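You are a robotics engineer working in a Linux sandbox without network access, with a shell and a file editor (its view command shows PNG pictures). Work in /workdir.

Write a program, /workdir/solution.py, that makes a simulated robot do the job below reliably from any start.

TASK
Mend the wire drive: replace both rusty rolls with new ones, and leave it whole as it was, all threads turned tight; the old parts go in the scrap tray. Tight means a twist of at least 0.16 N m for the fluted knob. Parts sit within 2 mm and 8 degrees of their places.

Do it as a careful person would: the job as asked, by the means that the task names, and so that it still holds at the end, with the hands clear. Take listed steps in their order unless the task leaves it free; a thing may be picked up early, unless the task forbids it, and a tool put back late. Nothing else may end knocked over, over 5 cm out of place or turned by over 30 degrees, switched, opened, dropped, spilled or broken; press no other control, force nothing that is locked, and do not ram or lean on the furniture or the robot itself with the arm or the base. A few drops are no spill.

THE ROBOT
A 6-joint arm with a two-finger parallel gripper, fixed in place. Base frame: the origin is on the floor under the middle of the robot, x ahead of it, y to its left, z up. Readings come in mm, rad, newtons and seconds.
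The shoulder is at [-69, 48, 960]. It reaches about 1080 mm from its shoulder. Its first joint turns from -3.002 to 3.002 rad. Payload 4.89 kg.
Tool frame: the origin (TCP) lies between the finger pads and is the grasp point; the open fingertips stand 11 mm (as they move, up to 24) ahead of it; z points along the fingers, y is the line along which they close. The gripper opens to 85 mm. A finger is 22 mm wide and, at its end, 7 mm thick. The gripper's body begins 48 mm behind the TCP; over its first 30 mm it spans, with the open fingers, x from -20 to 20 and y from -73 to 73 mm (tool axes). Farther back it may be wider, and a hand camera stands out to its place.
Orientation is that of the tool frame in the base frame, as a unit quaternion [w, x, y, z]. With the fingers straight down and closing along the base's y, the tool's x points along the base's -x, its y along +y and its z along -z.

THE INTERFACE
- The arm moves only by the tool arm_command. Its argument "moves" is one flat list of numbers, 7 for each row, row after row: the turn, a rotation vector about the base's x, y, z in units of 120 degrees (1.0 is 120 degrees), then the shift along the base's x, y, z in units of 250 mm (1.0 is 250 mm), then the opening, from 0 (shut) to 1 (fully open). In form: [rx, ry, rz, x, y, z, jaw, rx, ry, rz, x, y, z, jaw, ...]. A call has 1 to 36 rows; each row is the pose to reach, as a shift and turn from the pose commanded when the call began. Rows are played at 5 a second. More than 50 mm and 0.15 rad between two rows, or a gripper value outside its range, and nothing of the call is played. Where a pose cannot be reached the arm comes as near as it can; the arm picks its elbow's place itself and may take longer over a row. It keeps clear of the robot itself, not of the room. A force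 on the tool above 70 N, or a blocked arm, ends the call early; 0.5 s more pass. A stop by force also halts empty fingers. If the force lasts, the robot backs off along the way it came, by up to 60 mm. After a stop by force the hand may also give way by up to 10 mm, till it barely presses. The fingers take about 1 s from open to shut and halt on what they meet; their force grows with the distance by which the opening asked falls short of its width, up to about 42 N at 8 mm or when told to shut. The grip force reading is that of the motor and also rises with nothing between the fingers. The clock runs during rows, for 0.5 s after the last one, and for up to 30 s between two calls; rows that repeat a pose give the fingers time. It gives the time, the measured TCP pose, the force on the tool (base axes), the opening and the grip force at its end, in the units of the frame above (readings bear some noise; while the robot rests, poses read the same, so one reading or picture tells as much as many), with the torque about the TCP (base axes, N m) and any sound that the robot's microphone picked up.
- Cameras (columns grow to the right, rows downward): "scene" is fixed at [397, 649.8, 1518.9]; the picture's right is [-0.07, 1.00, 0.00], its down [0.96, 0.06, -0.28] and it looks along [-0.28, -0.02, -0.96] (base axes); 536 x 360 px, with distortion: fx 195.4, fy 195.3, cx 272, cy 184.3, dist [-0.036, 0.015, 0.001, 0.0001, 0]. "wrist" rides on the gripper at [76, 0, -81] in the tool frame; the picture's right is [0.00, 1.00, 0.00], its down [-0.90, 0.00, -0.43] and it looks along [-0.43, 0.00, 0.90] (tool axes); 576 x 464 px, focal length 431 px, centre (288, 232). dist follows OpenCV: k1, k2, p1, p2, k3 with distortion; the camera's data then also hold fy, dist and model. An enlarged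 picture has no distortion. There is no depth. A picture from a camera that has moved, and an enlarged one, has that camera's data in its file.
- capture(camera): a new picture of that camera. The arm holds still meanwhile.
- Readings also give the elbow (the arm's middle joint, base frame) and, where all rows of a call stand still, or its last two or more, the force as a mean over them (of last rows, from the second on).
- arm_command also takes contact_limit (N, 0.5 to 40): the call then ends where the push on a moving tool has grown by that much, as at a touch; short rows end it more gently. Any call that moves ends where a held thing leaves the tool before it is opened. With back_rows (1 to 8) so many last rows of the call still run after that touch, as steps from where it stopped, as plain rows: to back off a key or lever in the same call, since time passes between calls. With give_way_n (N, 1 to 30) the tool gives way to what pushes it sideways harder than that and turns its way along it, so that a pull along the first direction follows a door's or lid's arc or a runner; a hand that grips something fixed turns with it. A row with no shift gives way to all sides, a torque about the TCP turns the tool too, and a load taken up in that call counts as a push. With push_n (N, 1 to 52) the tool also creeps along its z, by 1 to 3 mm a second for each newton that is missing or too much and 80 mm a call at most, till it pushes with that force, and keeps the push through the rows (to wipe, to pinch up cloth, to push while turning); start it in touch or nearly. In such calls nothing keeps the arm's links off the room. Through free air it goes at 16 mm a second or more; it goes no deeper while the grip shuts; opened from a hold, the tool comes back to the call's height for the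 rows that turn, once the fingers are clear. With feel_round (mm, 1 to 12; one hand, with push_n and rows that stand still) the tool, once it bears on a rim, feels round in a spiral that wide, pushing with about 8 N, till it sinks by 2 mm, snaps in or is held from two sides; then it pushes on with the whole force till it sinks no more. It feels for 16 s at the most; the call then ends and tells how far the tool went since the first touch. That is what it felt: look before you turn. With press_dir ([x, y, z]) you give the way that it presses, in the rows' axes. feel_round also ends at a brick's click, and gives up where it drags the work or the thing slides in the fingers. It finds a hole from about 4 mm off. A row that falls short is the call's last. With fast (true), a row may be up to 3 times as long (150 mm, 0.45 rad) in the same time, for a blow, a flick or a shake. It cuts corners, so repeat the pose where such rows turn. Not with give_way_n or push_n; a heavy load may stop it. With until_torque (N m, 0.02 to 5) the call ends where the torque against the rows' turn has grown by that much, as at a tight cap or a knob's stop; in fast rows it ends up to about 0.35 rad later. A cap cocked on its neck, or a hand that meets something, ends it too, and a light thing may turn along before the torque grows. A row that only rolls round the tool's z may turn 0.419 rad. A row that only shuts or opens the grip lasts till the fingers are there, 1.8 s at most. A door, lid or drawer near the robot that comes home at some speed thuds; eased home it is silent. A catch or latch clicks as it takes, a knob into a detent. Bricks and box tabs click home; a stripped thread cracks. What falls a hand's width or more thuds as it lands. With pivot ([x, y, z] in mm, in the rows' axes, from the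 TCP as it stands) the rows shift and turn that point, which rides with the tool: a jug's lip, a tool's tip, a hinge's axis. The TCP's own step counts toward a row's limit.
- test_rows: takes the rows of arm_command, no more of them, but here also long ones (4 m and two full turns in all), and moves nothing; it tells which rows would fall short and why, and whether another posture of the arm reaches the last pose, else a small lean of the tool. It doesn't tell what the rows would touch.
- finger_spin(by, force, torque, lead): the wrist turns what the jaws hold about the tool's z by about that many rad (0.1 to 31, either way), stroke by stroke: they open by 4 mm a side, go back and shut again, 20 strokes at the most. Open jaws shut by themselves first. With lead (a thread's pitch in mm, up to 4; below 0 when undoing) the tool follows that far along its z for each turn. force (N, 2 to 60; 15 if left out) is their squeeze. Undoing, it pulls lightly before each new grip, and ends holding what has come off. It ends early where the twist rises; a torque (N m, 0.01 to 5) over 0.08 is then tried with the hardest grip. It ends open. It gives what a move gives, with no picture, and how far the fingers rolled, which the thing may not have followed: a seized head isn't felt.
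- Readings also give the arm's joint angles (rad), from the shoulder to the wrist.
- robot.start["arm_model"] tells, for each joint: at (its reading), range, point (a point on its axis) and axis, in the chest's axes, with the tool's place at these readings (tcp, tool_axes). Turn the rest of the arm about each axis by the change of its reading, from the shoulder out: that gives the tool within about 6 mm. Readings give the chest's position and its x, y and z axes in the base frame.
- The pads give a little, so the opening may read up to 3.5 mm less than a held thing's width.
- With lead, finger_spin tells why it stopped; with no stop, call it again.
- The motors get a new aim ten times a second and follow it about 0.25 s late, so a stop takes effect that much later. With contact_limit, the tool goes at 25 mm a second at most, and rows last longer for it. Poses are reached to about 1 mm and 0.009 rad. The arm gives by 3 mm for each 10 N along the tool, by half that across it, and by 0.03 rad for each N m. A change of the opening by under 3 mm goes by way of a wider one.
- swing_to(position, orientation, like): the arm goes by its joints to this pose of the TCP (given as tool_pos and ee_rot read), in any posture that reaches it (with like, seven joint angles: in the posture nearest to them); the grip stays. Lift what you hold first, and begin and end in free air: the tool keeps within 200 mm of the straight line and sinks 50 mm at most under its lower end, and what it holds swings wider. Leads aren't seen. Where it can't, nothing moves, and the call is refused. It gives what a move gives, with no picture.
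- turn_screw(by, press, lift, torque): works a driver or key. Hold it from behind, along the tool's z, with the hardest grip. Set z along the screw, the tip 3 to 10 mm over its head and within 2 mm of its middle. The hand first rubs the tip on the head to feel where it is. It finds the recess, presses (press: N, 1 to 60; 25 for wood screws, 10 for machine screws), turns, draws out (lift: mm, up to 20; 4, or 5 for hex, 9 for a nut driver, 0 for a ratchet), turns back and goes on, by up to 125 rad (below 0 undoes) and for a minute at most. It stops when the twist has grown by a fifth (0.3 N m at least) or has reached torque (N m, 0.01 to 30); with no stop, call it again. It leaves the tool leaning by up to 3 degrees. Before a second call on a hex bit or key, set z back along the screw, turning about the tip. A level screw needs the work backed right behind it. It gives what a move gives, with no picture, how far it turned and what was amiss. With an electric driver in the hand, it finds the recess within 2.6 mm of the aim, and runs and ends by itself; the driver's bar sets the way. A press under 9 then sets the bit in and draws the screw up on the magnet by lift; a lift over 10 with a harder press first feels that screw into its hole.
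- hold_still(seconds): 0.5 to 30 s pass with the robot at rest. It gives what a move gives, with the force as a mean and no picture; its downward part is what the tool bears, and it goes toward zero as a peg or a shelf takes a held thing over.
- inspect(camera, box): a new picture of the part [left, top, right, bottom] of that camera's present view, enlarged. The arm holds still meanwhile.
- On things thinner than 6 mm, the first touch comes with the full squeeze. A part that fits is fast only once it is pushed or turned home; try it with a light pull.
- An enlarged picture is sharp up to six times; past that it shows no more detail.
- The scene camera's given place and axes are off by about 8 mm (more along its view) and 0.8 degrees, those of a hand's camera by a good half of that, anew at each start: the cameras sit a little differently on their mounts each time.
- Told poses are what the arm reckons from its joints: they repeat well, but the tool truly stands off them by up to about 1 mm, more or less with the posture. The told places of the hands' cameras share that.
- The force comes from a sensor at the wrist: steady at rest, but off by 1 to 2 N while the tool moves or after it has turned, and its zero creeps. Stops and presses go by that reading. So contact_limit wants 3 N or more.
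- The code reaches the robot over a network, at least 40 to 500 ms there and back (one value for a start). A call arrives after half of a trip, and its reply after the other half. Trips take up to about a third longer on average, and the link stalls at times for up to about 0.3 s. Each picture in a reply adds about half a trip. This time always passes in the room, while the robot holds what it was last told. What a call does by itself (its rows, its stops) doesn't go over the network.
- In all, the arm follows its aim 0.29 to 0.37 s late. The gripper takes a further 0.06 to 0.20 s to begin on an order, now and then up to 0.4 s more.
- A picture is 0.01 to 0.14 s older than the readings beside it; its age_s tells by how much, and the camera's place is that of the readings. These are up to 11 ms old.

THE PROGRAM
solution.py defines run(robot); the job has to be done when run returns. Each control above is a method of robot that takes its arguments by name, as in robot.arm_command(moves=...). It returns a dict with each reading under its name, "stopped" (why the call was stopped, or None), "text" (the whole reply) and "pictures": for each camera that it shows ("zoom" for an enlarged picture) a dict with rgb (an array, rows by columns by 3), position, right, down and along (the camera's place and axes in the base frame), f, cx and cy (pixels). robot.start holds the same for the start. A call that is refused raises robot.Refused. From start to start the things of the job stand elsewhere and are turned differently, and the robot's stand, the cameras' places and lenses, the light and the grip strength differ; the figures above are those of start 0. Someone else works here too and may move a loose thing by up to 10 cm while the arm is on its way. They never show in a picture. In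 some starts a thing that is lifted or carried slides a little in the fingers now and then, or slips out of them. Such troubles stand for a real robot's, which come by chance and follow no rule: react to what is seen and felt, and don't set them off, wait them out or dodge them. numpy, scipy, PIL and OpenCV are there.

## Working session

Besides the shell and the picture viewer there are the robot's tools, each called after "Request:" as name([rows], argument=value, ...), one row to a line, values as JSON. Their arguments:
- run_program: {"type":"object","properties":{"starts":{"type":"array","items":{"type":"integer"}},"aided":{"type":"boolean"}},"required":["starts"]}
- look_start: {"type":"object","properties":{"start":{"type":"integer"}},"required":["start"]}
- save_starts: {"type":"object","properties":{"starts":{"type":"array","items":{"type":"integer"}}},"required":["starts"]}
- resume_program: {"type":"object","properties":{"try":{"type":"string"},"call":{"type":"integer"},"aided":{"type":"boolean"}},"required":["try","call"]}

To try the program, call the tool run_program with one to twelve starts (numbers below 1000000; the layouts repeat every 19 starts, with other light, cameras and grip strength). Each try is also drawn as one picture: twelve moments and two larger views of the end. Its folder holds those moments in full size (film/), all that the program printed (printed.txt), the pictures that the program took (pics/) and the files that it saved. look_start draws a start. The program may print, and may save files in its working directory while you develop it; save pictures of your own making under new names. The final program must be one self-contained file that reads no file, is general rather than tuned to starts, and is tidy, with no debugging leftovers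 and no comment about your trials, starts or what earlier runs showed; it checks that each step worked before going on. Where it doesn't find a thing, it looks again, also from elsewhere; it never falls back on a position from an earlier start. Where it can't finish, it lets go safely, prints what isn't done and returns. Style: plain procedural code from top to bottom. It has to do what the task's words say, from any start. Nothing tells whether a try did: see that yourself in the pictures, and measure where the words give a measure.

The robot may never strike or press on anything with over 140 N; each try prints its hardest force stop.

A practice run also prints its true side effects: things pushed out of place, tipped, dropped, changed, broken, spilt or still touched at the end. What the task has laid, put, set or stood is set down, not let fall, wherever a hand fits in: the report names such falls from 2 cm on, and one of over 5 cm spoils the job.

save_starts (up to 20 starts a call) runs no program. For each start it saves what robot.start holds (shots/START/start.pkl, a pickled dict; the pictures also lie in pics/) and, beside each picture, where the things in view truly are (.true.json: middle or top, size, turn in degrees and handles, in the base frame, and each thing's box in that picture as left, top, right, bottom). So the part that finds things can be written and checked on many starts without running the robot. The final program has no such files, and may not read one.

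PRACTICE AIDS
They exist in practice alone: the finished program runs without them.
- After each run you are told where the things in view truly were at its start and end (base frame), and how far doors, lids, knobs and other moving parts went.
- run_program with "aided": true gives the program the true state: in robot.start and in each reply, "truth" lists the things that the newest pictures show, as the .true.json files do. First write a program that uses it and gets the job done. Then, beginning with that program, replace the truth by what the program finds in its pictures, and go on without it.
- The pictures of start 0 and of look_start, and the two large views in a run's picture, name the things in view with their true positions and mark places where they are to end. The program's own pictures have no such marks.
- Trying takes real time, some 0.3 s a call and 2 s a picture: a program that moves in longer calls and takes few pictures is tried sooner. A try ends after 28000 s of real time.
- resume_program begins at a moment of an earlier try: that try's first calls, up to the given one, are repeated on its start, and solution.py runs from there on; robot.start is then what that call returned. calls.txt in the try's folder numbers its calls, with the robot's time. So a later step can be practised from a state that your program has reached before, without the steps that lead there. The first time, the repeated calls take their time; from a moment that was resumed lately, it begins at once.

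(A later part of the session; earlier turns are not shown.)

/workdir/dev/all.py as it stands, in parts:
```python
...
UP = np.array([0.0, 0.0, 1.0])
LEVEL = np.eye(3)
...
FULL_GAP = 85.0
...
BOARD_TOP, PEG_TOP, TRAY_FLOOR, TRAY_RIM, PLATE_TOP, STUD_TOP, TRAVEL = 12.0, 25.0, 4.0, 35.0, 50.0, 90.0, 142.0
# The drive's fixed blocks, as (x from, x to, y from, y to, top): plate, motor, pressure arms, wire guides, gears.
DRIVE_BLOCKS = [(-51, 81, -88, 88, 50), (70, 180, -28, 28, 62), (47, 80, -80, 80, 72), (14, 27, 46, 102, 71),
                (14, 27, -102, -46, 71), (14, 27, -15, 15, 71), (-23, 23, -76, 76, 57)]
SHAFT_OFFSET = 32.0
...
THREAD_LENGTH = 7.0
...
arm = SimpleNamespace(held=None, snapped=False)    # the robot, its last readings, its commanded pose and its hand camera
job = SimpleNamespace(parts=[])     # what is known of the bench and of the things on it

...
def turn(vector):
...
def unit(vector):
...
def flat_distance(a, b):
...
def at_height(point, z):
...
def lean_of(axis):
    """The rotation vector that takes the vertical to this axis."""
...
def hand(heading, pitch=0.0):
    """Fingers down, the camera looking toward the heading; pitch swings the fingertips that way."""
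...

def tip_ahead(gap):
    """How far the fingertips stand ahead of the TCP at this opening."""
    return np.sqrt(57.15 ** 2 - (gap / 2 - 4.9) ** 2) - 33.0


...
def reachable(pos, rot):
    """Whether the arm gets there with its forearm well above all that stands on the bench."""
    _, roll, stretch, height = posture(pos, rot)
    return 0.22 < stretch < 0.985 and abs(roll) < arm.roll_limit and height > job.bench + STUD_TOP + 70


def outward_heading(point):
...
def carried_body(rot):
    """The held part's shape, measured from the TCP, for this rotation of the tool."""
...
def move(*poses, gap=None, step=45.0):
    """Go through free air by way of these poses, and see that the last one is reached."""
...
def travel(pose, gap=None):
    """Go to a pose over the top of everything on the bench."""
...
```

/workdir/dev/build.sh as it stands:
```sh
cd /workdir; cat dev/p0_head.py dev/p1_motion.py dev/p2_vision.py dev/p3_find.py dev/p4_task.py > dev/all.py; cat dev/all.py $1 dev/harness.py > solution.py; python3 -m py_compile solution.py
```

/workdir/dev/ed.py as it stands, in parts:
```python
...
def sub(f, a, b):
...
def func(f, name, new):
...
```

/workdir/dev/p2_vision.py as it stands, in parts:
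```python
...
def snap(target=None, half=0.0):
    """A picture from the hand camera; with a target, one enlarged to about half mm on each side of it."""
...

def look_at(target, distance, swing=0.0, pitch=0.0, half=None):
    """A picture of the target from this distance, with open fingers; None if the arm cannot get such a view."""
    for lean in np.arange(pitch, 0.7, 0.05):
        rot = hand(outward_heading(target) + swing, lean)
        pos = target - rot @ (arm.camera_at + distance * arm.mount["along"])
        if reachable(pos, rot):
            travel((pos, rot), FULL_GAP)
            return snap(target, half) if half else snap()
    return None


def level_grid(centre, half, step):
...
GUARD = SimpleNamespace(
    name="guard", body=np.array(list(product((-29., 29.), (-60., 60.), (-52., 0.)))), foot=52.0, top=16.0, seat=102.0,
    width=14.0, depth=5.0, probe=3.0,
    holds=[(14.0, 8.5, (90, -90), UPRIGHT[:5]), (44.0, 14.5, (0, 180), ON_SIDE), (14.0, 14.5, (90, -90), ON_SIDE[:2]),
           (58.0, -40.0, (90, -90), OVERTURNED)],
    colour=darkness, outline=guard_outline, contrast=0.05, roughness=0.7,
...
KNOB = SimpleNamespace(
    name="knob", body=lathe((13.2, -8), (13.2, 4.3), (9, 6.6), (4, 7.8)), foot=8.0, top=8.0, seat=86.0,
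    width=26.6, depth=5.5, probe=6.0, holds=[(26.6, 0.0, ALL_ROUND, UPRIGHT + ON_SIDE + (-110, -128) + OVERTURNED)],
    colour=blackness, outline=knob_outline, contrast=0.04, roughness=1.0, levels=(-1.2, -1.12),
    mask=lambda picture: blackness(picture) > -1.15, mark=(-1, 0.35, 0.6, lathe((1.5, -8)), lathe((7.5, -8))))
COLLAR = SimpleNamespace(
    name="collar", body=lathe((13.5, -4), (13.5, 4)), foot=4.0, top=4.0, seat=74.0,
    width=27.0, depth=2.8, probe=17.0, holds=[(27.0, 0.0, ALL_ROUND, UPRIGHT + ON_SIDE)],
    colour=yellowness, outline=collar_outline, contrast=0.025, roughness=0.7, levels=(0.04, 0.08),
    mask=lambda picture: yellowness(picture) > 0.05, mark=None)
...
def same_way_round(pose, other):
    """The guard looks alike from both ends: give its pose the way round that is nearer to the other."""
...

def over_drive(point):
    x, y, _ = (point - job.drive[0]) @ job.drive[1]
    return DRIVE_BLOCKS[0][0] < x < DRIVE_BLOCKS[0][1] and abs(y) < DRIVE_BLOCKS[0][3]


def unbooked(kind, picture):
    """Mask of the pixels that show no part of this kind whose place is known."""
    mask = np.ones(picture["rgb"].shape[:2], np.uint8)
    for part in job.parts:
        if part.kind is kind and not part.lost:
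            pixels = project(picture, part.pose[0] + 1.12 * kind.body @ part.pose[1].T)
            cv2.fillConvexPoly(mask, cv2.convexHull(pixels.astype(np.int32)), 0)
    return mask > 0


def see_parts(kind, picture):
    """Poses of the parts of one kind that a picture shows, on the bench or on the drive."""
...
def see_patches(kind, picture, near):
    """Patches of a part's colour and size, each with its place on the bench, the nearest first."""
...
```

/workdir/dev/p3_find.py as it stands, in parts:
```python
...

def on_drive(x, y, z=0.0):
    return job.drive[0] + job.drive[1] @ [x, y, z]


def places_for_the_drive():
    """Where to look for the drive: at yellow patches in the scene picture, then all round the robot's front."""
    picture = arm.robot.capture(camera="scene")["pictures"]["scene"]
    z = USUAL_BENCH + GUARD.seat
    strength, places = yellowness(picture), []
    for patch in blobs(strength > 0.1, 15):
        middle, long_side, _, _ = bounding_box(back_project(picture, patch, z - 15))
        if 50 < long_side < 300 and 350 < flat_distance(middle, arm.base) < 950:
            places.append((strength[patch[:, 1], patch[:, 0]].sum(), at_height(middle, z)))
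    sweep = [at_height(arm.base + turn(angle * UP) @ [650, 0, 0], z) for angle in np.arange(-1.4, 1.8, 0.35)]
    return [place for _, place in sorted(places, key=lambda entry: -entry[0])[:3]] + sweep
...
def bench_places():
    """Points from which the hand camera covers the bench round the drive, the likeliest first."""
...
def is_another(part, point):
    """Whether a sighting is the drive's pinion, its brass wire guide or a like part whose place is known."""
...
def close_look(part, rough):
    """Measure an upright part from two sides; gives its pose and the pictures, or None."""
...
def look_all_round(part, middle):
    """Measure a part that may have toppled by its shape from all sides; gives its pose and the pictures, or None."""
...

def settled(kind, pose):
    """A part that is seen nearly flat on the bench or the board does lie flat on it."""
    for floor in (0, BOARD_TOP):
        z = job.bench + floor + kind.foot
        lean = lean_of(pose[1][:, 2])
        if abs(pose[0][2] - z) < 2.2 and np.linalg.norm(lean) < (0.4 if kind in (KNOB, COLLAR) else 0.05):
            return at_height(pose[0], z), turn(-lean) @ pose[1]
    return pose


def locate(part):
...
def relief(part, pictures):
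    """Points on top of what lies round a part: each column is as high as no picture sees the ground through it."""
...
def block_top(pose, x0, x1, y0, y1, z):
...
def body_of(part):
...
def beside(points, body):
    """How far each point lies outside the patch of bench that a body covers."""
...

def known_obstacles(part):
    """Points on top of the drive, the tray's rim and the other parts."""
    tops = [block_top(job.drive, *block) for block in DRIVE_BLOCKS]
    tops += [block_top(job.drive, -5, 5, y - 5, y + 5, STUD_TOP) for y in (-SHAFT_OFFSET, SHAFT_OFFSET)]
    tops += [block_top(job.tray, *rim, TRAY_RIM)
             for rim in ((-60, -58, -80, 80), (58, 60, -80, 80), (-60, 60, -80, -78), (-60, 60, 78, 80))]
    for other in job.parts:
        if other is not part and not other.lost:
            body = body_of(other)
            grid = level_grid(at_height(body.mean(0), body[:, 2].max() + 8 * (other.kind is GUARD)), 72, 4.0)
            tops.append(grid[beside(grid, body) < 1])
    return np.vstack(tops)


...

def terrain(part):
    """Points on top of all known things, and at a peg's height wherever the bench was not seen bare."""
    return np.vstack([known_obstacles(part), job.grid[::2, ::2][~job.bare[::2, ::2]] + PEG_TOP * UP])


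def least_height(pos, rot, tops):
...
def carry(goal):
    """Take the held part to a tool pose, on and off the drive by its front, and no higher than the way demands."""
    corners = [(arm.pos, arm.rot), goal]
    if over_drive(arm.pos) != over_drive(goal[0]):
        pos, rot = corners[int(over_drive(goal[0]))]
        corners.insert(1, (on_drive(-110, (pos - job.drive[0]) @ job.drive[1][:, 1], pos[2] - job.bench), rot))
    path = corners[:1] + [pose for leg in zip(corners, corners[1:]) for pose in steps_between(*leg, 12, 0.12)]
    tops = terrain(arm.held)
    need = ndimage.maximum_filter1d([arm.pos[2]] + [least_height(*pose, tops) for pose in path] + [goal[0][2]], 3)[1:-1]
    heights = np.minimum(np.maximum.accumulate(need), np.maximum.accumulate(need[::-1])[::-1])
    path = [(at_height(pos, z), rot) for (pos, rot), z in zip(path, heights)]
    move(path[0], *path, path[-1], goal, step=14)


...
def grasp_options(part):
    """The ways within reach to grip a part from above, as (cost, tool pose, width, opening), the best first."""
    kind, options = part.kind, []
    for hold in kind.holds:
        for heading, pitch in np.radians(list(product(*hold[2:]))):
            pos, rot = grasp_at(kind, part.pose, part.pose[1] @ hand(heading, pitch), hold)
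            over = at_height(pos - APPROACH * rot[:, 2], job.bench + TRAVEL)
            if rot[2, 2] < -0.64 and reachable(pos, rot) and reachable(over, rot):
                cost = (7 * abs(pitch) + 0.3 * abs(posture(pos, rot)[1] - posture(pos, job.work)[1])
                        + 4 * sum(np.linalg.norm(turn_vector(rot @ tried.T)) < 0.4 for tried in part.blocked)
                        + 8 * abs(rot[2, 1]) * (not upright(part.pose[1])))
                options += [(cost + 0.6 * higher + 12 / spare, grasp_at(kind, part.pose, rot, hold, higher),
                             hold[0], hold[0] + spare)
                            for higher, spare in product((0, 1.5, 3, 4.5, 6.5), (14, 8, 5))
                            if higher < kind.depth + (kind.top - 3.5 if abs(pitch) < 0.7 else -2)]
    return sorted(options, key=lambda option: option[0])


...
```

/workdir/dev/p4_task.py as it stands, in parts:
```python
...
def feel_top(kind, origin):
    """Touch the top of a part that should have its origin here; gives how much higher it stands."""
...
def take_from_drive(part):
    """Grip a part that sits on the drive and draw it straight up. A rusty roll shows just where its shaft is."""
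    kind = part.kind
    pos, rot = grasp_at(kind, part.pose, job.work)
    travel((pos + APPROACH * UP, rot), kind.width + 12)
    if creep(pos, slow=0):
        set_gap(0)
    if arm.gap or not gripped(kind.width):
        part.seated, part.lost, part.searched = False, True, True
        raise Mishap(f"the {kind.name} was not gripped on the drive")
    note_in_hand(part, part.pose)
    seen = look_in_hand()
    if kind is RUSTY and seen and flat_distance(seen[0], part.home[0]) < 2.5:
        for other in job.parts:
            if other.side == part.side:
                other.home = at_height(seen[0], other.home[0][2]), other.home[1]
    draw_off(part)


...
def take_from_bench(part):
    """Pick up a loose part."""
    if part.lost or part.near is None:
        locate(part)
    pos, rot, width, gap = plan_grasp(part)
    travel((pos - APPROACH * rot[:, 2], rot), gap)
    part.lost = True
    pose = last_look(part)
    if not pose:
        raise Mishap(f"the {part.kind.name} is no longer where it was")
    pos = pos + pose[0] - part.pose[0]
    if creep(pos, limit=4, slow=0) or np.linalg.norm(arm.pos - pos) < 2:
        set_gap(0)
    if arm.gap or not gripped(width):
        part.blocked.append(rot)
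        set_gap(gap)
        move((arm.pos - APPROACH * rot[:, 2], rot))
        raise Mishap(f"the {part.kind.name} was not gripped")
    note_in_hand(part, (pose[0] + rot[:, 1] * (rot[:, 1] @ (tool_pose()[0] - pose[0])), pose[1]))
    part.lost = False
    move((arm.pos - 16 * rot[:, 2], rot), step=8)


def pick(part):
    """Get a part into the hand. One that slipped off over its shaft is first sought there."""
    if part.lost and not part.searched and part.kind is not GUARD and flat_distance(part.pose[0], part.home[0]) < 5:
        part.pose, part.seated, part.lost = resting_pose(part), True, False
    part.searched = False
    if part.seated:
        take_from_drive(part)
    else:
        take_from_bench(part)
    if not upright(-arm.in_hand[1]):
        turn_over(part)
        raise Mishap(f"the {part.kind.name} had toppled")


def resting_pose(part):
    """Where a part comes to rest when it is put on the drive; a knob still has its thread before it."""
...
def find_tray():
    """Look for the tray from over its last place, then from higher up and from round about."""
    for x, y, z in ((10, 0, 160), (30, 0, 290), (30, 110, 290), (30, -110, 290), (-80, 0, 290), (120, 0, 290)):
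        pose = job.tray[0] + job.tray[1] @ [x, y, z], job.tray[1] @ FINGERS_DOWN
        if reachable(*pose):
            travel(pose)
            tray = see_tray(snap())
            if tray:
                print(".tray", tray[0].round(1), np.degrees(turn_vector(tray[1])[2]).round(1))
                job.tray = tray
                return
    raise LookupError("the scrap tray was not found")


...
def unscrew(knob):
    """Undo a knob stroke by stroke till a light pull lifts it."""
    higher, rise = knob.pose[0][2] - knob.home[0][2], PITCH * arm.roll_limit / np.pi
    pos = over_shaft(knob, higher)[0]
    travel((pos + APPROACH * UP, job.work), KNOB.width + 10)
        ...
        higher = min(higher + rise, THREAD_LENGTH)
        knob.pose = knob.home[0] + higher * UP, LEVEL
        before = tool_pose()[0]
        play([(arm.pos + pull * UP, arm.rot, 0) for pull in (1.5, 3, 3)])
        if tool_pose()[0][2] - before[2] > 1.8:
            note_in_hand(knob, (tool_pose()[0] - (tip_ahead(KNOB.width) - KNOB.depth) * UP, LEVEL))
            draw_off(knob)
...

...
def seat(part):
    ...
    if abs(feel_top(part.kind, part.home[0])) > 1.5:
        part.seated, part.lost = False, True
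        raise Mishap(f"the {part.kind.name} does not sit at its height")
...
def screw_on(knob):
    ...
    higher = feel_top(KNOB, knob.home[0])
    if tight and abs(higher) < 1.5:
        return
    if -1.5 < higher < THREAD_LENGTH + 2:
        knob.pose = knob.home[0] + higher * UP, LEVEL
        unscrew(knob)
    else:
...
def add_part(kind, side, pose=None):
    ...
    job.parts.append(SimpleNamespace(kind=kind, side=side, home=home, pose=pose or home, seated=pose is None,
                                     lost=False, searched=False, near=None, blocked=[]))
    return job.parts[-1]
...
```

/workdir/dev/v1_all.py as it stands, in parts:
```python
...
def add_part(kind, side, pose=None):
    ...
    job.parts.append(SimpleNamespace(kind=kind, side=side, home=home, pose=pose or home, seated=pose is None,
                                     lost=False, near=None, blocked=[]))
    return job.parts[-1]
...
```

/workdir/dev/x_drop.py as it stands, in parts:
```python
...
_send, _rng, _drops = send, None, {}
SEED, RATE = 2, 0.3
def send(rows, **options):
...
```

```bash
cd /workdir/dev && python3 - <<'E'
from ed import *
sub('p0_head.py','''wire guides, gears.''','''wire guides, gears, pins.''')
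sub('p0_head.py','''(-23, 23, -76, 76, 57)]''','''(-23, 23, -76, 76, 57),
                (-32, 32, 60, 67, 60), (-32, 32, -67, -60, 60)]''')
sub('p0_head.py','job = SimpleNamespace(parts=[])     #','job = SimpleNamespace(drive=None, parts=[])     #')
sub('p1_motion.py','0.22 < stretch','0.18 < stretch')
func('p2_vision.py','look_at','''
def look_at(target, distance, swing=0.0, pitch=0.0, half=None):
    """A picture of the target from this distance; None if out of reach or behind the drive, where the leaflet is."""
    for lean in np.arange(pitch, 0.7, 0.05):
        rot = hand(outward_heading(target) + swing, lean)
        pos = target - rot @ (arm.camera_at + distance * arm.mount["along"])
        if reachable(pos, rot) and not (job.drive and from_drive(pos)[0] > 90):
            travel((pos, rot), FULL_GAP)
            return snap(target, half) if half else snap()
    return None
''')
func('p2_vision.py','over_drive','')
func('p3_find.py','on_drive','')
sub('p1_motion.py','''def tip_ahead(gap):''','''def on_drive(x, y, z=0.0):
    return job.drive[0] + job.drive[1] @ [x, y, z]


def from_drive(point):
    return (point - job.drive[0]) @ job.drive[1]


def over_drive(point):
    x, y, _ = from_drive(point)
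    return DRIVE_BLOCKS[0][0] < x < DRIVE_BLOCKS[0][1] and abs(y) < DRIVE_BLOCKS[0][3]


def tip_ahead(gap):''')
sub('p3_find.py','''corners.insert(1, (on_drive(-110, (pos - job.drive[0]) @ job.drive[1][:, 1], pos[2] - job.bench), rot))''','''corners.insert(1, (on_drive(-110, *from_drive(pos)[1:]), rot))''')
sub('p2_vision.py','''show no part of this kind whose place is known."""''','''show no known part which could be taken for one of this kind."""''')
sub('p2_vision.py','if part.kind is kind and not part.lost:','if not part.lost and (part.kind is kind or not part.seated):')
sub('p2_vision.py','ON_SIDE[:2]','ON_SIDE[:3]')
func('p3_find.py','settled','''
def settled(kind, pose):
    """A part that is seen nearly flat on the bench, the board or the drive's plate does lie flat on it."""
    for floor in (0, BOARD_TOP, PLATE_TOP):
        z = job.bench + floor + kind.foot
        lean = lean_of(pose[1][:, 2])
        if abs(pose[0][2] - z) < 2.2 and np.linalg.norm(lean) < (0.4 if kind in (KNOB, COLLAR) else 0.05):
            return at_height(pose[0], z), turn(-lean) @ pose[1]
    return pose
'''.replace('lean_of(pose[1][:, 2])','lean_of(pose[1][:, 2] * np.sign(pose[1][2, 2]))'))
func('p3_find.py','locate','''
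def search_at(part, place):
    """Look over one place for a lost part and measure what looks like it; gives its pose and pictures, or None."""
    picture = look_at(place, 380, pitch=-0.25)
    if not picture:
        return None
    for pose in sorted(see_parts(part.kind, picture), key=lambda pose: flat_distance(pose[0], part.pose[0])):
        if not is_another(part, pose[0]) and (result := close_look(part, same_way_round(pose, part.pose))):
            return result
    for middle, _ in see_patches(part.kind, picture, part.pose[0])[:3]:
        if not is_another(part, middle) and (result := look_all_round(part, middle)):
            return result
    return None


def locate(part):
    """Find a loose part: where it was last, round that place, then all over the bench. Notes what lies near it."""
    last = at_height(part.pose[0], job.bench + 10)
    expected, part.lost = not part.lost, True
    result = (expected and close_look(part, part.pose)) or search_at(part, last) or look_all_round(part, last)
    ring = [last + turn(angle * UP) @ [150, 0, 0] for angle in outward_heading(last) + np.pi / 2 * np.arange(1, 5)]
    for place in ring + bench_places():
        result = result or search_at(part, place)
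    if not result:
        raise LookupError(f"the {part.kind.name} was not found")
    part.pose, part.lost = result[0], False
    part.near = relief(part, result[1])
''')
sub('p3_find.py','''def known_obstacles(part):''','''def known_obstacles(part, rim_height=TRAY_RIM):''')
sub('p3_find.py','block_top(job.tray, *rim, TRAY_RIM)','block_top(job.tray, *rim, rim_height)')
func('p3_find.py','terrain','''
def terrain(part):
    """Points on top of all known things, well over the light tray, and at a peg's height where it is not bare."""
    return np.vstack([known_obstacles(part, TRAY_RIM + 10), job.grid[::2, ::2][~job.bare[::2, ::2]] + PEG_TOP * UP])
''')
sub('p3_find.py','''if higher < kind.depth + (kind.top - 3.5 if abs(pitch) < 0.7 else -2)]''','''if higher < kind.depth + (kind.top - 5 + 4 * abs(np.sin(pitch)) if abs(np.cos(pitch)) > 0.75 else -2)]''')
sub('p4_task.py','part.seated, part.lost, part.searched = False, True, True','part.seated, part.lost = False, True')
sub('p4_task.py','lost=False, searched=False, near','lost=False, near')
sub('p4_task.py','''    move((arm.pos - 16 * rot[:, 2], rot), step=8)
''','''    lift_clear(part)


def lift_clear(part):
    """Lift the held part a little, and draw it out from under whatever overhangs it."""
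    lifted, tops = arm.pos - 16 * arm.rot[:, 2], known_obstacles(part)
    body = lifted + carried_body(arm.rot)
    tops = tops[(tops[:, 2] > body_of(part)[:, 2].max() + 6) & (beside(tops, body) < 3)]
    shift = np.zeros(3)
    if len(tops) and part.pose[0][2] < job.bench + PLATE_TOP / 2:
        away = unit(at_height(body.mean(0) - tops.mean(0), 0))
        shift = away * ((tops @ away).max() - (body @ away).min() + 4)
    move((lifted, arm.rot), (lifted + shift, arm.rot), step=8)
''')
sub('p4_task.py','''    """Get a part into the hand. One that slipped off over its shaft is first sought there."""
    if part.lost and not part.searched and part.kind is not GUARD and flat_distance(part.pose[0], part.home[0]) < 5:
        part.pose, part.seated, part.lost = resting_pose(part), True, False
    part.searched = False
''','''    """Get a part into the hand. One that was lost near its shaft is first felt for there."""
    if part.lost and part.kind is not GUARD and flat_distance(part.pose[0], part.home[0]) < 50:
        if abs(feel_top(part.kind, resting_pose(part)[0])) < 2:
            part.pose, part.seated, part.lost = resting_pose(part), True, False
''')
sub('p4_task.py','''    if tight and abs(higher) < 1.5:
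        return
    if -1.5 < higher < THREAD_LENGTH + 2:
        knob.pose = knob.home[0] + higher * UP, LEVEL
''','''    knob.pose = knob.home[0] + higher * UP, LEVEL
    if tight and abs(higher) < 1.5:
        return
    if -1.5 < higher < THREAD_LENGTH + 2:
''')
sub('p4_task.py','(120, 0, 290)','(80, 0, 290)')
sub('x_drop.py','SEED, RATE = 2, 0.3','SEED, RATE = 3, 0.3')
E
cd ..; bash dev/build.sh dev/x_drop.py; python3 -m pyflakes dev/all.py
```

```text
python3.13: No module named pyflakes
```

Request:
run_program(starts=[0,1,2,3,4,6,9,10,12,13,17,18], aided=true)

```text
start 0: the program ran to its end; ended at 1261 s after 547 calls; force stops 0; side effects: none; picture: runs/025_start0/film.png
truly, at the start (base frame, mm): new roll middle [673.0, 777.0, 758.0], turned 176.0 degrees; new roll middle [718.0, 619.0, 753.0], turned 156.0 degrees; roll guard middle [635.0, 470.0, 824.0], turned -90.0 degrees; roll scrap top [640.0, 240.0, 744.0], turned -90.0 degrees
truly, at the end (base frame, mm): brass collar middle [635.0, 502.0, 814.0], turned -94.0 degrees; new roll middle [635.0, 502.0, 804.0], turned -16.0 degrees; fluted knob middle [635.0, 502.0, 826.0], turned 11.0 degrees; roll guard middle [635.0, 470.0, 824.0], turned -90.0 degrees; rusty roll middle [664.0, 255.0, 750.0], turned 135.0 degrees; rusty roll middle [620.0, 228.0, 750.0], turned -180.0 degrees; roll scrap top [640.0, 240.0, 744.0], turned -90.0 degrees; scrap tray middle [640.0, 240.0, 757.0], turned -90.0 degrees; leaflet middle [964.0, 534.0, 873.0], turned -84.0 degrees; green roll board middle [706.0, 743.0, 752.0], turned -96.0 degrees
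Trying again: the knob left the fingers.
Trying again: the knob left the fingers.
Trying again: the rusty roll left the fingers.
Trying again: the rusty roll left the fingers.
Trying again: the new roll left the fingers.
Trying again: the new roll left the fingers.
Trying again: the new roll left the fingers.
Trying again: the collar left the fingers.
Done: both rolls are new, the knobs are tight and the guard is back on.
real 1045 s, cpu 11 s

start 1: the program ran to its end; ended at 1003 s after 489 calls; force stops 0; side effects: none; picture: runs/025_start1/film.png
truly, at the start (base frame, mm): new roll middle [498.0, 535.0, 754.0], turned -155.0 degrees; new roll middle [482.0, 741.0, 758.0], turned 87.0 degrees; roll guard middle [535.0, 420.0, 824.0], turned -90.0 degrees; roll scrap top [540.0, 190.0, 744.0], turned -90.0 degrees; scrap tray middle [540.0, 190.0, 757.0], turned -90.0 degrees
truly, at the end (base frame, mm): brass collar middle [535.0, 452.0, 814.0], turned -14.0 degrees; new roll middle [535.0, 452.0, 804.0], turned 167.0 degrees; fluted knob middle [535.0, 452.0, 826.0], turned -94.0 degrees; roll guard middle [535.0, 420.0, 824.0], turned -90.0 degrees; rusty roll middle [563.0, 204.0, 750.0], turned -180.0 degrees; rusty roll middle [519.0, 177.0, 750.0], turned 180.0 degrees; roll scrap top [540.0, 190.0, 744.0], turned -90.0 degrees; scrap tray middle [540.0, 190.0, 757.0], turned -90.0 degrees; leaflet middle [843.0, 344.0, 873.0], turned -73.0 degrees; green roll board middle [517.0, 681.0, 752.0], turned -61.0 degrees
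Trying again: the guard left the fingers.
Trying again: the guard left the fingers.
Trying again: the collar left the fingers.
Trying again: the new roll left the fingers.
Done: both rolls are new, the knobs are tight and the guard is back on.
real 866 s, cpu 18 s

start 2: the program ran to its end; ended at 1159 s after 553 calls; force stops 0; side effects: none; picture: runs/025_start2/film.png
truly, at the start (base frame, mm): new roll middle [641.0, 608.0, 758.0], turned 167.0 degrees; new roll middle [564.0, 627.0, 758.0], turned 141.0 degrees; roll guard middle [585.0, 320.0, 824.0], turned -90.0 degrees; rusty roll middle [585.0, 288.0, 804.0], turned -90.0 degrees; roll scrap top [590.0, 90.0, 744.0], turned -90.0 degrees
truly, at the end (base frame, mm): new roll middle [641.0, 608.0, 758.0], turned 167.0 degrees; brass collar middle [585.0, 352.0, 814.0], turned -90.0 degrees; new roll middle [564.0, 627.0, 758.0], turned 141.0 degrees; brass collar middle [585.0, 288.0, 814.0], turned -90.0 degrees; fluted knob middle [548.0, 269.0, 804.0], turned 99.0 degrees; fluted knob middle [358.0, 283.0, 748.0], turned -51.0 degrees; roll guard middle [405.0, 140.0, 774.0], turned -90.0 degrees; rusty roll middle [585.0, 352.0, 804.0], turned -90.0 degrees; rusty roll middle [585.0, 288.0, 804.0], turned -90.0 degrees; roll scrap top [590.0, 90.0, 744.0], turned -90.0 degrees; scrap tray middle [590.0, 90.0, 757.0], turned -90.0 degrees; green roll board middle [656.0, 541.0, 752.0], turned -84.0 degrees; leaflet middle [934.0, 348.0, 873.0], turned -84.0 degrees
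Trying again: the guard left the fingers.
Trying again: the knob left the fingers.
Trying again: the arm did not get to its goal.
Trying again: the knob is no longer where it was.
Trying again: the knob is no longer where it was.
Stopped, since the knob was not found. Not done: take a knob off, take a collar off, take a collar off, scrap a rusty roll, scrap a rusty roll, fit a new roll, fit a new roll, put a collar back, put a collar back, screw a knob tight, screw a knob tight, put the guard back.
real 899 s, cpu 30 s

start 3: the program ran to its end; ended at 1249 s after 537 calls; force stops 0; side effects: none; picture: runs/025_start3/film.png
truly, at the start (base frame, mm): new roll middle [48.0, 892.0, 758.0], turned -24.0 degrees; new roll middle [156.0, 634.0, 746.0], turned -18.0 degrees; roll guard middle [187.0, 711.0, 824.0], turned -45.0 degrees; roll scrap top [354.0, 552.0, 744.0], turned -45.0 degrees; scrap tray middle [354.0, 552.0, 757.0], turned -45.0 degrees
truly, at the end (base frame, mm): new roll middle [165.0, 734.0, 804.0], turned 30.0 degrees; brass collar middle [165.0, 734.0, 814.0], turned -47.0 degrees; fluted knob middle [165.0, 733.0, 826.0], turned 146.0 degrees; roll guard middle [187.0, 711.0, 824.0], turned -45.0 degrees; rusty roll middle [360.0, 579.0, 750.0], turned -135.0 degrees; scrap tray middle [354.0, 552.0, 757.0], turned -45.0 degrees; leaflet middle [457.0, 845.0, 873.0], turned -55.0 degrees; green roll board middle [4.0, 872.0, 752.0], turned -15.0 degrees
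Trying again: the knob left the fingers.
Trying again: the knob left the fingers.
Trying again: the knob left the fingers.
Trying again: the knob is no longer where it was.
Trying again: the knob left the fingers.
Trying again: the collar left the fingers.
Trying again: the collar left the fingers.
Done: both rolls are new, the knobs are tight and the guard is back on.
real 1008 s, cpu 14 s

start 4: the program ran to its end; ended at 449 s after 251 calls; force stops 0; side effects: none; picture: runs/025_start4/film.png
truly, at the start (base frame, mm): new roll middle [419.0, 481.0, 746.0], turned -6.0 degrees; new roll middle [457.0, 400.0, 746.0], turned -112.0 degrees; brass collar middle [535.0, 338.0, 814.0], turned -90.0 degrees; roll guard middle [535.0, 370.0, 824.0], turned -90.0 degrees; rusty roll middle [535.0, 338.0, 804.0], turned -90.0 degrees; roll scrap top [540.0, 140.0, 744.0], turned -90.0 degrees; scrap tray middle [540.0, 140.0, 757.0], turned -90.0 degrees; leaflet middle [859.0, 388.0, 873.0], turned -84.0 degrees
truly, at the end (base frame, mm): new roll middle [419.0, 481.0, 746.0], turned -6.0 degrees; new roll middle [457.0, 400.0, 746.0], turned -112.0 degrees; fluted knob middle [535.0, 402.0, 826.0], turned -90.0 degrees; fluted knob middle [535.0, 338.0, 826.0], turned -90.0 degrees; roll guard middle [206.0, 368.0, 769.0], turned -112.0 degrees; rusty roll middle [535.0, 402.0, 804.0], turned -90.0 degrees; rusty roll middle [535.0, 338.0, 804.0], turned -90.0 degrees; roll scrap top [540.0, 140.0, 744.0], turned -90.0 degrees; scrap tray middle [540.0, 140.0, 757.0], turned -90.0 degrees
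Trying again: the guard left the fingers.
Trying again: the arm did not get to its goal.
Trying again: the arm did not get to its goal.
Trying again: the arm did not get to its goal.
Trying again: the arm did not get to its goal.
Trying again: the arm did not get to its goal.
Trying again: the arm did not get to its goal.
Trying again: the arm did not get to its goal.
Trying again: the arm did not get to its goal.
Trying again: the arm did not get to its goal.
Trying again: the arm did not get to its goal.
Trying again: the arm did not get to its goal.
Stopped, since too many tries failed. Not done: take the guard off, take a knob off, take a knob off, take a collar off, take a collar off, scrap a rusty roll, scrap a rusty roll, fit a new roll, fit a new roll, put a collar back, put a collar back, screw a knob tight, screw a knob tight, put the guard back.
real 351 s, cpu 22 s

start 6: the program ran to its end; ended at 1320 s after 708 calls; force stops 0; side effects: none; picture: runs/025_start6/film.png
truly, at the start (base frame, mm): new roll middle [493.0, -322.0, 746.0], turned 56.0 degrees; new roll middle [614.0, -107.0, 761.0], turned -35.0 degrees; roll guard middle [585.0, -280.0, 824.0], turned -90.0 degrees; roll scrap top [590.0, -510.0, 744.0], turned -90.0 degrees; green roll board middle [604.0, -41.0, 752.0], turned -102.0 degrees
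truly, at the end (base frame, mm): new roll middle [585.0, -312.0, 804.0], turned -22.0 degrees; brass collar middle [585.0, -248.0, 814.0], turned -3.0 degrees; new roll middle [585.0, -248.0, 804.0], turned -77.0 degrees; brass collar middle [585.0, -311.0, 814.0], turned 14.0 degrees; fluted knob middle [585.0, -248.0, 826.0], turned -161.0 degrees; fluted knob middle [585.0, -312.0, 826.0], turned -75.0 degrees; roll guard middle [585.0, -280.0, 824.0], turned 90.0 degrees; rusty roll middle [614.0, -496.0, 750.0], turned 171.0 degrees; rusty roll middle [570.0, -525.0, 750.0], turned 0.0 degrees; roll scrap top [590.0, -510.0, 744.0], turned -90.0 degrees; scrap tray middle [590.0, -510.0, 757.0], turned -90.0 degrees; green roll board middle [604.0, -41.0, 752.0], turned -102.0 degrees; leaflet middle [892.0, -312.0, 873.0], turned -103.0 degrees
Trying again: the knob left the fingers.
Trying again: the knob left the fingers.
Trying again: the knob left the fingers.
Trying again: the collar left the fingers.
Trying again: the collar is no longer where it was.
Trying again: the collar is no longer where it was.
Trying again: the collar left the fingers.
Trying again: the collar is no longer where it was.
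Trying again: the collar left the fingers.
Trying again: the rusty roll left the fingers.
Trying again: the new roll left the fingers.
Trying again: the collar left the fingers.
Trying again: the knob left the fingers.
Trying again: the guard left the fingers.
Trying again: the guard had toppled.
Done: both rolls are new, the knobs are tight and the guard is back on.
real 1087 s, cpu 38 s

start 9: the program ran to its end; ended at 947 s after 492 calls; force stops 0; side effects: none; picture: runs/025_start9/film.png
truly, at the start (base frame, mm): new roll middle [699.0, -78.0, 746.0], turned 32.0 degrees; new roll middle [743.0, 9.0, 746.0], turned -3.0 degrees; roll guard middle [711.0, -187.0, 824.0], turned -135.0 degrees; roll scrap top [552.0, -354.0, 744.0], turned -135.0 degrees; scrap tray middle [552.0, -354.0, 757.0], turned -135.0 degrees
truly, at the end (base frame, mm): brass collar middle [733.0, -165.0, 814.0], turned -137.0 degrees; new roll middle [734.0, -165.0, 804.0], turned 69.0 degrees; fluted knob middle [733.0, -165.0, 826.0], turned -130.0 degrees; roll guard middle [711.0, -187.0, 824.0], turned -135.0 degrees; rusty roll middle [579.0, -364.0, 750.0], turned 134.0 degrees; roll scrap top [552.0, -354.0, 744.0], turned -135.0 degrees; scrap tray middle [552.0, -354.0, 757.0], turned -135.0 degrees; green roll board middle [919.0, -57.0, 752.0], turned -135.0 degrees; leaflet middle [979.0, -430.0, 873.0], turned -132.0 degrees
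Trying again: the knob left the fingers.
Trying again: the collar left the fingers.
Trying again: the rusty roll left the fingers.
Trying again: the new roll left the fingers.
Trying again: the guard left the fingers.
Done: both rolls are new, the knobs are tight and the guard is back on.
real 834 s, cpu 13 s

start 10: the program ran to its end; ended at 70 s after 41 calls; force stops 0; side effects: none; picture: runs/025_start10/film.png
truly, at the start (base frame, mm): new roll middle [525.0, 559.0, 759.0], turned -54.0 degrees; new roll middle [432.0, 671.0, 746.0], turned 160.0 degrees; roll guard middle [535.0, 420.0, 824.0], turned -90.0 degrees; roll scrap top [540.0, 190.0, 744.0], turned -90.0 degrees
truly, at the end (base frame, mm): new roll middle [525.0, 559.0, 759.0], turned -54.0 degrees; brass collar middle [535.0, 452.0, 814.0], turned -90.0 degrees; new roll middle [432.0, 671.0, 746.0], turned 160.0 degrees; brass collar middle [535.0, 388.0, 814.0], turned -90.0 degrees; fluted knob middle [535.0, 452.0, 826.0], turned -90.0 degrees; fluted knob middle [535.0, 388.0, 826.0], turned -90.0 degrees; roll guard middle [272.0, 438.0, 769.0], turned -47.0 degrees; rusty roll middle [535.0, 452.0, 804.0], turned -90.0 degrees; rusty roll middle [535.0, 388.0, 804.0], turned -90.0 degrees; roll scrap top [540.0, 190.0, 744.0], turned -90.0 degrees
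Trying again: the guard left the fingers.
Stopped, since the guard lies out of reach. Not done: take the guard off, take a knob off, take a knob off, take a collar off, take a collar off, scrap a rusty roll, scrap a rusty roll, fit a new roll, fit a new roll, put a collar back, put a collar back, screw a knob tight, screw a knob tight, put the guard back.
real 64 s, cpu 6 s

start 12: the program ran to its end; ended at 1020 s after 504 calls; force stops 0; side effects: none; picture: runs/025_start12/film.png
truly, at the start (base frame, mm): new roll middle [251.0, 592.0, 746.0], turned 31.0 degrees; new roll middle [69.0, 750.0, 746.0], turned 11.0 degrees; roll guard middle [329.0, 640.0, 824.0], turned -45.0 degrees; roll scrap top [495.0, 481.0, 744.0], turned -45.0 degrees; scrap tray middle [495.0, 481.0, 757.0], turned -45.0 degrees
truly, at the end (base frame, mm): new roll middle [352.0, 617.0, 804.0], turned 118.0 degrees; brass collar middle [306.0, 663.0, 814.0], turned -45.0 degrees; new roll middle [306.0, 663.0, 804.0], turned 115.0 degrees; brass collar middle [352.0, 617.0, 814.0], turned -51.0 degrees; fluted knob middle [137.0, 507.0, 748.0], turned -2.0 degrees; fluted knob middle [326.0, 588.0, 798.0], turned 5.0 degrees; roll guard middle [329.0, 384.0, 774.0], turned -45.0 degrees; rusty roll middle [504.0, 507.0, 750.0], turned -135.0 degrees; rusty roll middle [491.0, 455.0, 750.0], turned -64.0 degrees; roll scrap top [496.0, 481.0, 744.0], turned -45.0 degrees; scrap tray middle [496.0, 481.0, 757.0], turned -45.0 degrees; leaflet middle [632.0, 786.0, 873.0], turned -50.0 degrees; green roll board middle [199.0, 848.0, 752.0], turned -45.0 degrees
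Trying again: the collar left the fingers.
Trying again: the rusty roll left the fingers.
Trying again: the rusty roll left the fingers.
Trying again: the new roll left the fingers.
Trying again: the knob left the fingers.
Stopped, since the knob was not found. Not done: screw a knob tight, screw a knob tight, put the guard back.
real 865 s, cpu 17 s

start 13: the program ran to its end; ended at 1074 s after 573 calls; force stops 0; side effects: none; picture: runs/025_start13/film.png
truly, at the start (base frame, mm): new roll middle [636.0, -8.0, 746.0], turned 38.0 degrees; new roll middle [830.0, 2.0, 758.0], turned 8.0 degrees; roll guard middle [735.0, -230.0, 824.0], turned -90.0 degrees; roll scrap top [740.0, -460.0, 744.0], turned -90.0 degrees
truly, at the end (base frame, mm): new roll middle [735.0, -262.0, 804.0], turned -112.0 degrees; brass collar middle [735.0, -198.0, 814.0], turned -92.0 degrees; new roll middle [735.0, -198.0, 804.0], turned 75.0 degrees; brass collar middle [735.0, -262.0, 814.0], turned 158.0 degrees; fluted knob middle [735.0, -198.0, 826.0], turned -128.0 degrees; fluted knob middle [735.0, -262.0, 826.0], turned -33.0 degrees; roll guard middle [735.0, -230.0, 824.0], turned -90.0 degrees; rusty roll middle [763.0, -447.0, 750.0], turned -90.0 degrees; rusty roll middle [718.0, -475.0, 750.0], turned -1.0 degrees; roll scrap top [740.0, -460.0, 744.0], turned -90.0 degrees; scrap tray middle [740.0, -460.0, 757.0], turned -90.0 degrees; leaflet middle [1068.0, -235.0, 873.0], turned -86.0 degrees; green roll board middle [798.0, 53.0, 752.0], turned -90.0 degrees
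Trying again: the knob left the fingers.
Trying again: the knob left the fingers.
Trying again: the collar left the fingers.
Trying again: the rusty roll left the fingers.
Trying again: the rusty roll left the fingers.
Trying again: the rusty roll left the fingers.
Trying again: the rusty roll left the fingers.
Trying again: the new roll left the fingers.
Trying again: the knob left the fingers.
Done: both rolls are new, the knobs are tight and the guard is back on.
real 900 s, cpu 16 s

start 17: the program ran to its end; ended at 992 s after 488 calls; force stops 0; side effects: none; picture: runs/025_start17/film.png
truly, at the start (base frame, mm): new roll middle [499.0, 720.0, 758.0], turned 108.0 degrees; new roll middle [555.0, 635.0, 758.0], turned -17.0 degrees; roll guard middle [535.0, 420.0, 824.0], turned -90.0 degrees; roll scrap top [540.0, 190.0, 744.0], turned -90.0 degrees
truly, at the end (base frame, mm): new roll middle [535.0, 452.0, 804.0], turned -176.0 degrees; brass collar middle [535.0, 452.0, 814.0], turned -91.0 degrees; fluted knob middle [535.0, 452.0, 826.0], turned -30.0 degrees; roll guard middle [535.0, 420.0, 824.0], turned -90.0 degrees; scrap tray middle [540.0, 190.0, 757.0], turned -90.0 degrees; green roll board middle [580.0, 652.0, 752.0], turned -102.0 degrees; leaflet middle [905.0, 314.0, 873.0], turned -90.0 degrees
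Trying again: the rusty roll left the fingers.
Trying again: the rusty roll left the fingers.
Trying again: the new roll left the fingers.
Trying again: the knob left the fingers.
Done: both rolls are new, the knobs are tight and the guard is back on.
real 860 s, cpu 11 s

start 18: the program ran to its end; ended at 1347 s after 635 calls; force stops 0; side effects: none; picture: runs/025_start18/film.png
truly, at the start (base frame, mm): new roll middle [537.0, 509.0, 753.0], turned -153.0 degrees; new roll middle [445.0, 669.0, 746.0], turned -56.0 degrees; brass collar middle [535.0, 338.0, 814.0], turned -90.0 degrees; roll guard middle [535.0, 370.0, 824.0], turned -90.0 degrees; rusty roll middle [535.0, 338.0, 804.0], turned -90.0 degrees; roll scrap top [540.0, 140.0, 744.0], turned -90.0 degrees; scrap tray middle [540.0, 140.0, 757.0], turned -90.0 degrees
truly, at the end (base frame, mm): brass collar middle [535.0, 402.0, 814.0], turned -90.0 degrees; new roll middle [535.0, 402.0, 804.0], turned -45.0 degrees; fluted knob middle [535.0, 402.0, 826.0], turned -93.0 degrees; roll guard middle [535.0, 370.0, 824.0], turned -90.0 degrees; rusty roll middle [564.0, 155.0, 750.0], turned -180.0 degrees; rusty roll middle [519.0, 128.0, 750.0], turned -174.0 degrees; roll scrap top [540.0, 140.0, 744.0], turned -90.0 degrees; scrap tray middle [540.0, 140.0, 757.0], turned -90.0 degrees; green roll board middle [625.0, 636.0, 752.0], turned -89.0 degrees; leaflet middle [882.0, 308.0, 873.0], turned -85.0 degrees
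Trying again: the collar left the fingers.
Trying again: the collar left the fingers.
Trying again: the collar left the fingers.
Trying again: the new roll left the fingers.
Trying again: the new roll left the fingers.
Trying again: the knob left the fingers.
Trying again: the knob had toppled.
Trying again: the knob left the fingers.
Trying again: the knob had toppled.
Trying again: the knob had toppled.
Trying again: the guard left the fingers.
Trying again: the guard left the fingers.
Done: both rolls are new, the knobs are tight and the guard is back on.
real 1172 s, cpu 25 s
```

```bash
cd /workdir && python3 dev/landed.py runs/02[345]* | grep guard | sort -k3,3; grep -h -A0 "drop guard" runs/025_start{4,10,6}/log.txt; grep -A14 "close guard" runs/025_start4/log.txt | head -8 | cut -c1-200
```

```text
guard      [-104    0   98] -> [-116  -25   34] tilt 0 rt4
guard      [-109    0   72] -> [-99   0  34] tilt 0 rt5
guard      [-110    0   72] -> [-114  -22   34] tilt 0 rt1
guard      [-11   0 154] -> [-210    0   29] tilt 90 rt6
guard      [-11   0 161] -> [-144   16   31] tilt 142 t12
guard      [-61   0 142] -> [-284    4   34] tilt 0 t18
guard      [-66   0 139] -> [-263   18   29] tilt 90 t10
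guard      [-98   0 110] -> [-329   -2   29] tilt 90 rt4
guard      [-99   0 110] -> [-113  -22   29] tilt 90 rt5
guard      [-117  -19   72] -> [-103  -25   34] tilt 0 rt2
guard      [-117  -20   86] -> [-175    5   29] tilt 90 rt3
guard      [-118  -20   85] -> [-124  -32   34] tilt 0 rt9
guard      [-129  -50   72] -> [-139  -79   34] tilt 0 t11
guard      [-133  -60   72] -> [-119  -30   34] tilt 0 rt1
guard      [-134  -61   85] -> [-139  -79   34] tilt 0 t12
guard      [-146  -94   72] -> [-136  -75   34] tilt 0 rt1
guard      [  0   0 148] -> [ 0  0 85] tilt 0 rt5
guard      [  0   0 161] -> [-219  -64   31] tilt 142 t17
guard      [  0  -1 127] -> [ 0  1 85] tilt 0 rt1
guard      [  1   0 146] -> [ 0  0 85] tilt 0 rt4
guard      [-153 -111   72] -> [-165 -143   34] tilt 0 t18
guard      [-165 -139   72] -> [-148 -106   34] tilt 0 rt7
guard      [-169 -149   72] -> [-156 -114   34] tilt 0 t16
guard      [-180 -158   81] -> [-160 -129   34] tilt 0 rt3
guard      [-172 -160   73] -> [-180 -180   34] tilt 0 t18
guard      [-180 -179   72] -> [-173 -154   34] tilt 0 t14
# .drop guard [-98.   0. 110.]
--
# .drop guard [-66.  -0. 139.]
--
# .drop guard [-11.  -0. 154.]
```

```bash
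cd /workdir && grep -m1 -B14 -A3 "did not get" runs/025_start4/log.txt | cut -c1-200;  grep -m1 -B7 -A1 "did not get" runs/025_start2/log.txt | cut -c1-200; grep -E "^# .(close|conf|plan)" runs/025_start2/log.txt | sed -n 4,20p | cut -c1-100; python3 dev/inhand.py 'close collar' runs/025_start6 | head; grep "confirm collar" runs/025_start6/log.txt; grep -m2 "fell short\|falls short\|short" runs/025_start4/calls.txt | cut -c1-300
```

```text
36 pick>take_from_bench>locate>look_all_round>look_at>travel>move t64 [370.2, 375.4, 964.6] h-5 l0 F[1.0, 0.8, -2.4] Tz0.01 g85.1 
37 pick>take_from_bench>locate>look_all_round>look_at>snap PIC
38 pick>take_from_bench>locate>look_all_round>look_at>travel>move t67 [430.0, 435.8, 964.5] h-85 l0 F[2.3, 2.3, -4.8] Tz0.03 g85.1 
39 pick>take_from_bench>locate>look_all_round>look_at>snap PIC
40 pick>take_from_bench>locate>search_at>look_at>travel>move t72 [346.7, 485.7, 1023.3] h46 l14 F[0.5, 0.5, -1.7] Tz0.01 g85.1 
41 pick>take_from_bench>locate>search_at>look_at>snap PIC
42 pick>take_from_bench>locate>search_at>look_at>travel>move t74 [288.3, 285.7, 1023.0] h30 l14 F[1.3, 1.3, -2.4] Tz0.04 g85.1 
43 pick>take_from_bench>locate>search_at>look_at>snap PIC
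44 pick>take_from_bench>locate>search_at>look_all_round>look_at>travel>move t80 [260.3, 360.4, 983.9] h165 l0 F[-0.5, -0.9, 0.8] Tz0.01 g85.1 
45 pick>take_from_bench>locate>search_at>look_all_round>look_at>snap PIC
46 pick>take_from_bench>locate>search_at>look_all_round>look_at>travel>move t82 [213.8, 327.3, 984.0] h111 l0 F[-0.4, 0.0, 0.3] Tz0.0 g85.1 out of reach, approached as far as the arm can: 
# .off [23.  15.7  0.3] [0.001 0.001 0.461]
47 pick>take_from_bench>locate>search_at>look_all_round>look_at>travel>move t83 [213.9, 327.3, 984.0] h112 l0 F[-0.1, 0.1, 0.1] Tz0.0 g85.1 out of reach, approached as far as the arm can: 
# .off [23.1 15.7  0.3] [0.002 0.004 0.464]
# Trying again: the arm did not get to its goal.
48 back_off>set_gap t84 [213.9, 327.3, 984.0] h112 l0 F[-0.6, 0.2, 0.1] Tz0.0 g85.1 
49 back_off>move t86 [213.9, 327.3, 984.0] h112 l0 F[-0.3, -0.3, -0.3] Tz0.0 g85.1 
50 pick>take_from_bench>locate>search_at>look_at>travel>move t89 [418.6, 360.3, 1023.5] h30 l15 F[0.2, 0.9, -2.4] Tz0.03 g85.1 
199 take_knob_off>pick>take_from_bench>locate>search_at>look_all_round>look_at>snap PIC
200 take_knob_off>pick>take_from_bench>locate>search_at>look_all_round>look_at>travel>move t442 [209.0, 205.6, 904.4] h62 l0 F[1.0, 4.4, 3.1] Tz0.07 g85.2 
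201 take_knob_off>pick>take_from_bench>locate>search_at>look_all_round>look_at>snap PIC
202 take_knob_off>pick>take_from_bench>locate>search_at>look_all_round>look_at>travel>move t445 [195.0, 233.7, 904.7] h8 l0 F[2.3, 8.5, 5.9] Tz0.1 g85.2 out of reach, approached as far as the arm can:
# .off [ 4.3 -7.4 -0.1] [0.    0.004 0.272]
203 take_knob_off>pick>take_from_bench>locate>search_at>look_all_round>look_at>travel>move t446 [195.0, 233.6, 904.7] h9 l0 F[2.2, 8.4, 5.7] Tz0.1 g85.2 out of reach, approached as far as the arm can:
# .off [ 4.3 -7.5 -0.1] [0.    0.004 0.274]
# Trying again: the arm did not get to its goal.
204 back_off>set_gap t447 [195.0, 233.6, 904.7] h9 l0 F[2.3, 8.4, 5.9] Tz0.09 g85.2 
# .close knob [606.3 301.2 765.3] body [ 0.46 -0.76  0.46] 8.07 3
# .close knob [613.  260.3 770.2] body [-0.12 -0.98  0.15] 4.31 2
# .close knob [580.9 287.2 814.7] body [-0.69 -0.15  0.71] 0.75 2
# .plan knob 0.2 7.5 [ 0.44  0.1  -0.89] (26.6, 40.6)
# .confirm knob toppled 0.08
# .close knob [606.7 383.  785.8] body [-0.93 -0.35  0.11] 1.28 2
# .plan knob -6.6 18.6 [ 0.46 -0.59 -0.66] (26.6, 34.6)
# .confirm knob toppled 0.02
# .close knob [591.  372.6 767. ] body [ 0.08 -0.84  0.54] 4.79 2
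# .close knob [604.7 380.4 783.8] body [0.04 0.49 0.87] 6.86 3
# .close knob [561.2 260.2 773.6] body [0.21 0.93 0.31] 8.02 2
# .close knob [574.5 624.6 749.2] body [-0.88  0.18  0.44] 1.61 2
# .close knob [605.8 364.2 768.9] body [ 0.53 -0.82  0.21] 6.49 3
# .close knob [655.5 607.9 739.5] body [-0.95 -0.22  0.23] 1.94 2
# .close knob [563.1 261.  772. ] body [0.23 0.91 0.34] 7.43 2
# .close knob [578.8 625.4 746.2] body [ 0.94 -0.34 -0.03] 1.91 3
# .close knob [575.3 400.5 742.4] body [0.92 0.06 0.39] 6.69 2
== runs/025_start6
237 close collar [ 517.5 -311.6  751.6] true ([517.0, -311.0, 751.0], 39)  body [0.63 0.26 0.73] 0.32 3
251 close collar [ 517.5 -311.6  751.8] true ([517.0, -311.0, 751.0], 39)  body [0.63 0.27 0.73] 0.36 3
261 close collar [ 517.4 -311.5  752.1] true ([517.0, -311.0, 751.0], 39)  38.8 0.8359375 0.0
277 close collar [ 470.6 -287.8  747.1] true ([471.0, -287.0, 744.0], 0)  17.3 0.8671875 0.0
287 close collar [ 518.1 -259.1  746.3] true ([518.0, -259.0, 744.0], 0)  8.4 0.7734375 0.0
314 close collar [ 548.1 -247.7  795.8] true ([548.0, -247.0, 794.0], 0)  4.0 0.8828125 0.0
462 close collar [ 477.5 -249.1  746.6] true ([477.0, -248.0, 744.0], 0)  16.4 0.859375 0.0
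# .confirm collar toppled 0.14
# .confirm collar toppled 0.29
# .confirm collar [-0.26 -0.1   0.  ] 0.94
# .confirm collar [1.48 0.92 0.  ] 0.05
# .confirm collar [-0.15 -0.03  0.  ] 0.55
# .confirm collar [-0.24 -0.01  0.  ] 0.91
# .confirm collar [0.22 0.37 0.  ] 0.95
# .confirm collar [-0.11  0.61  0.  ] 0.95
# .confirm collar [0.26 0.15 0.  ] 0.97
```

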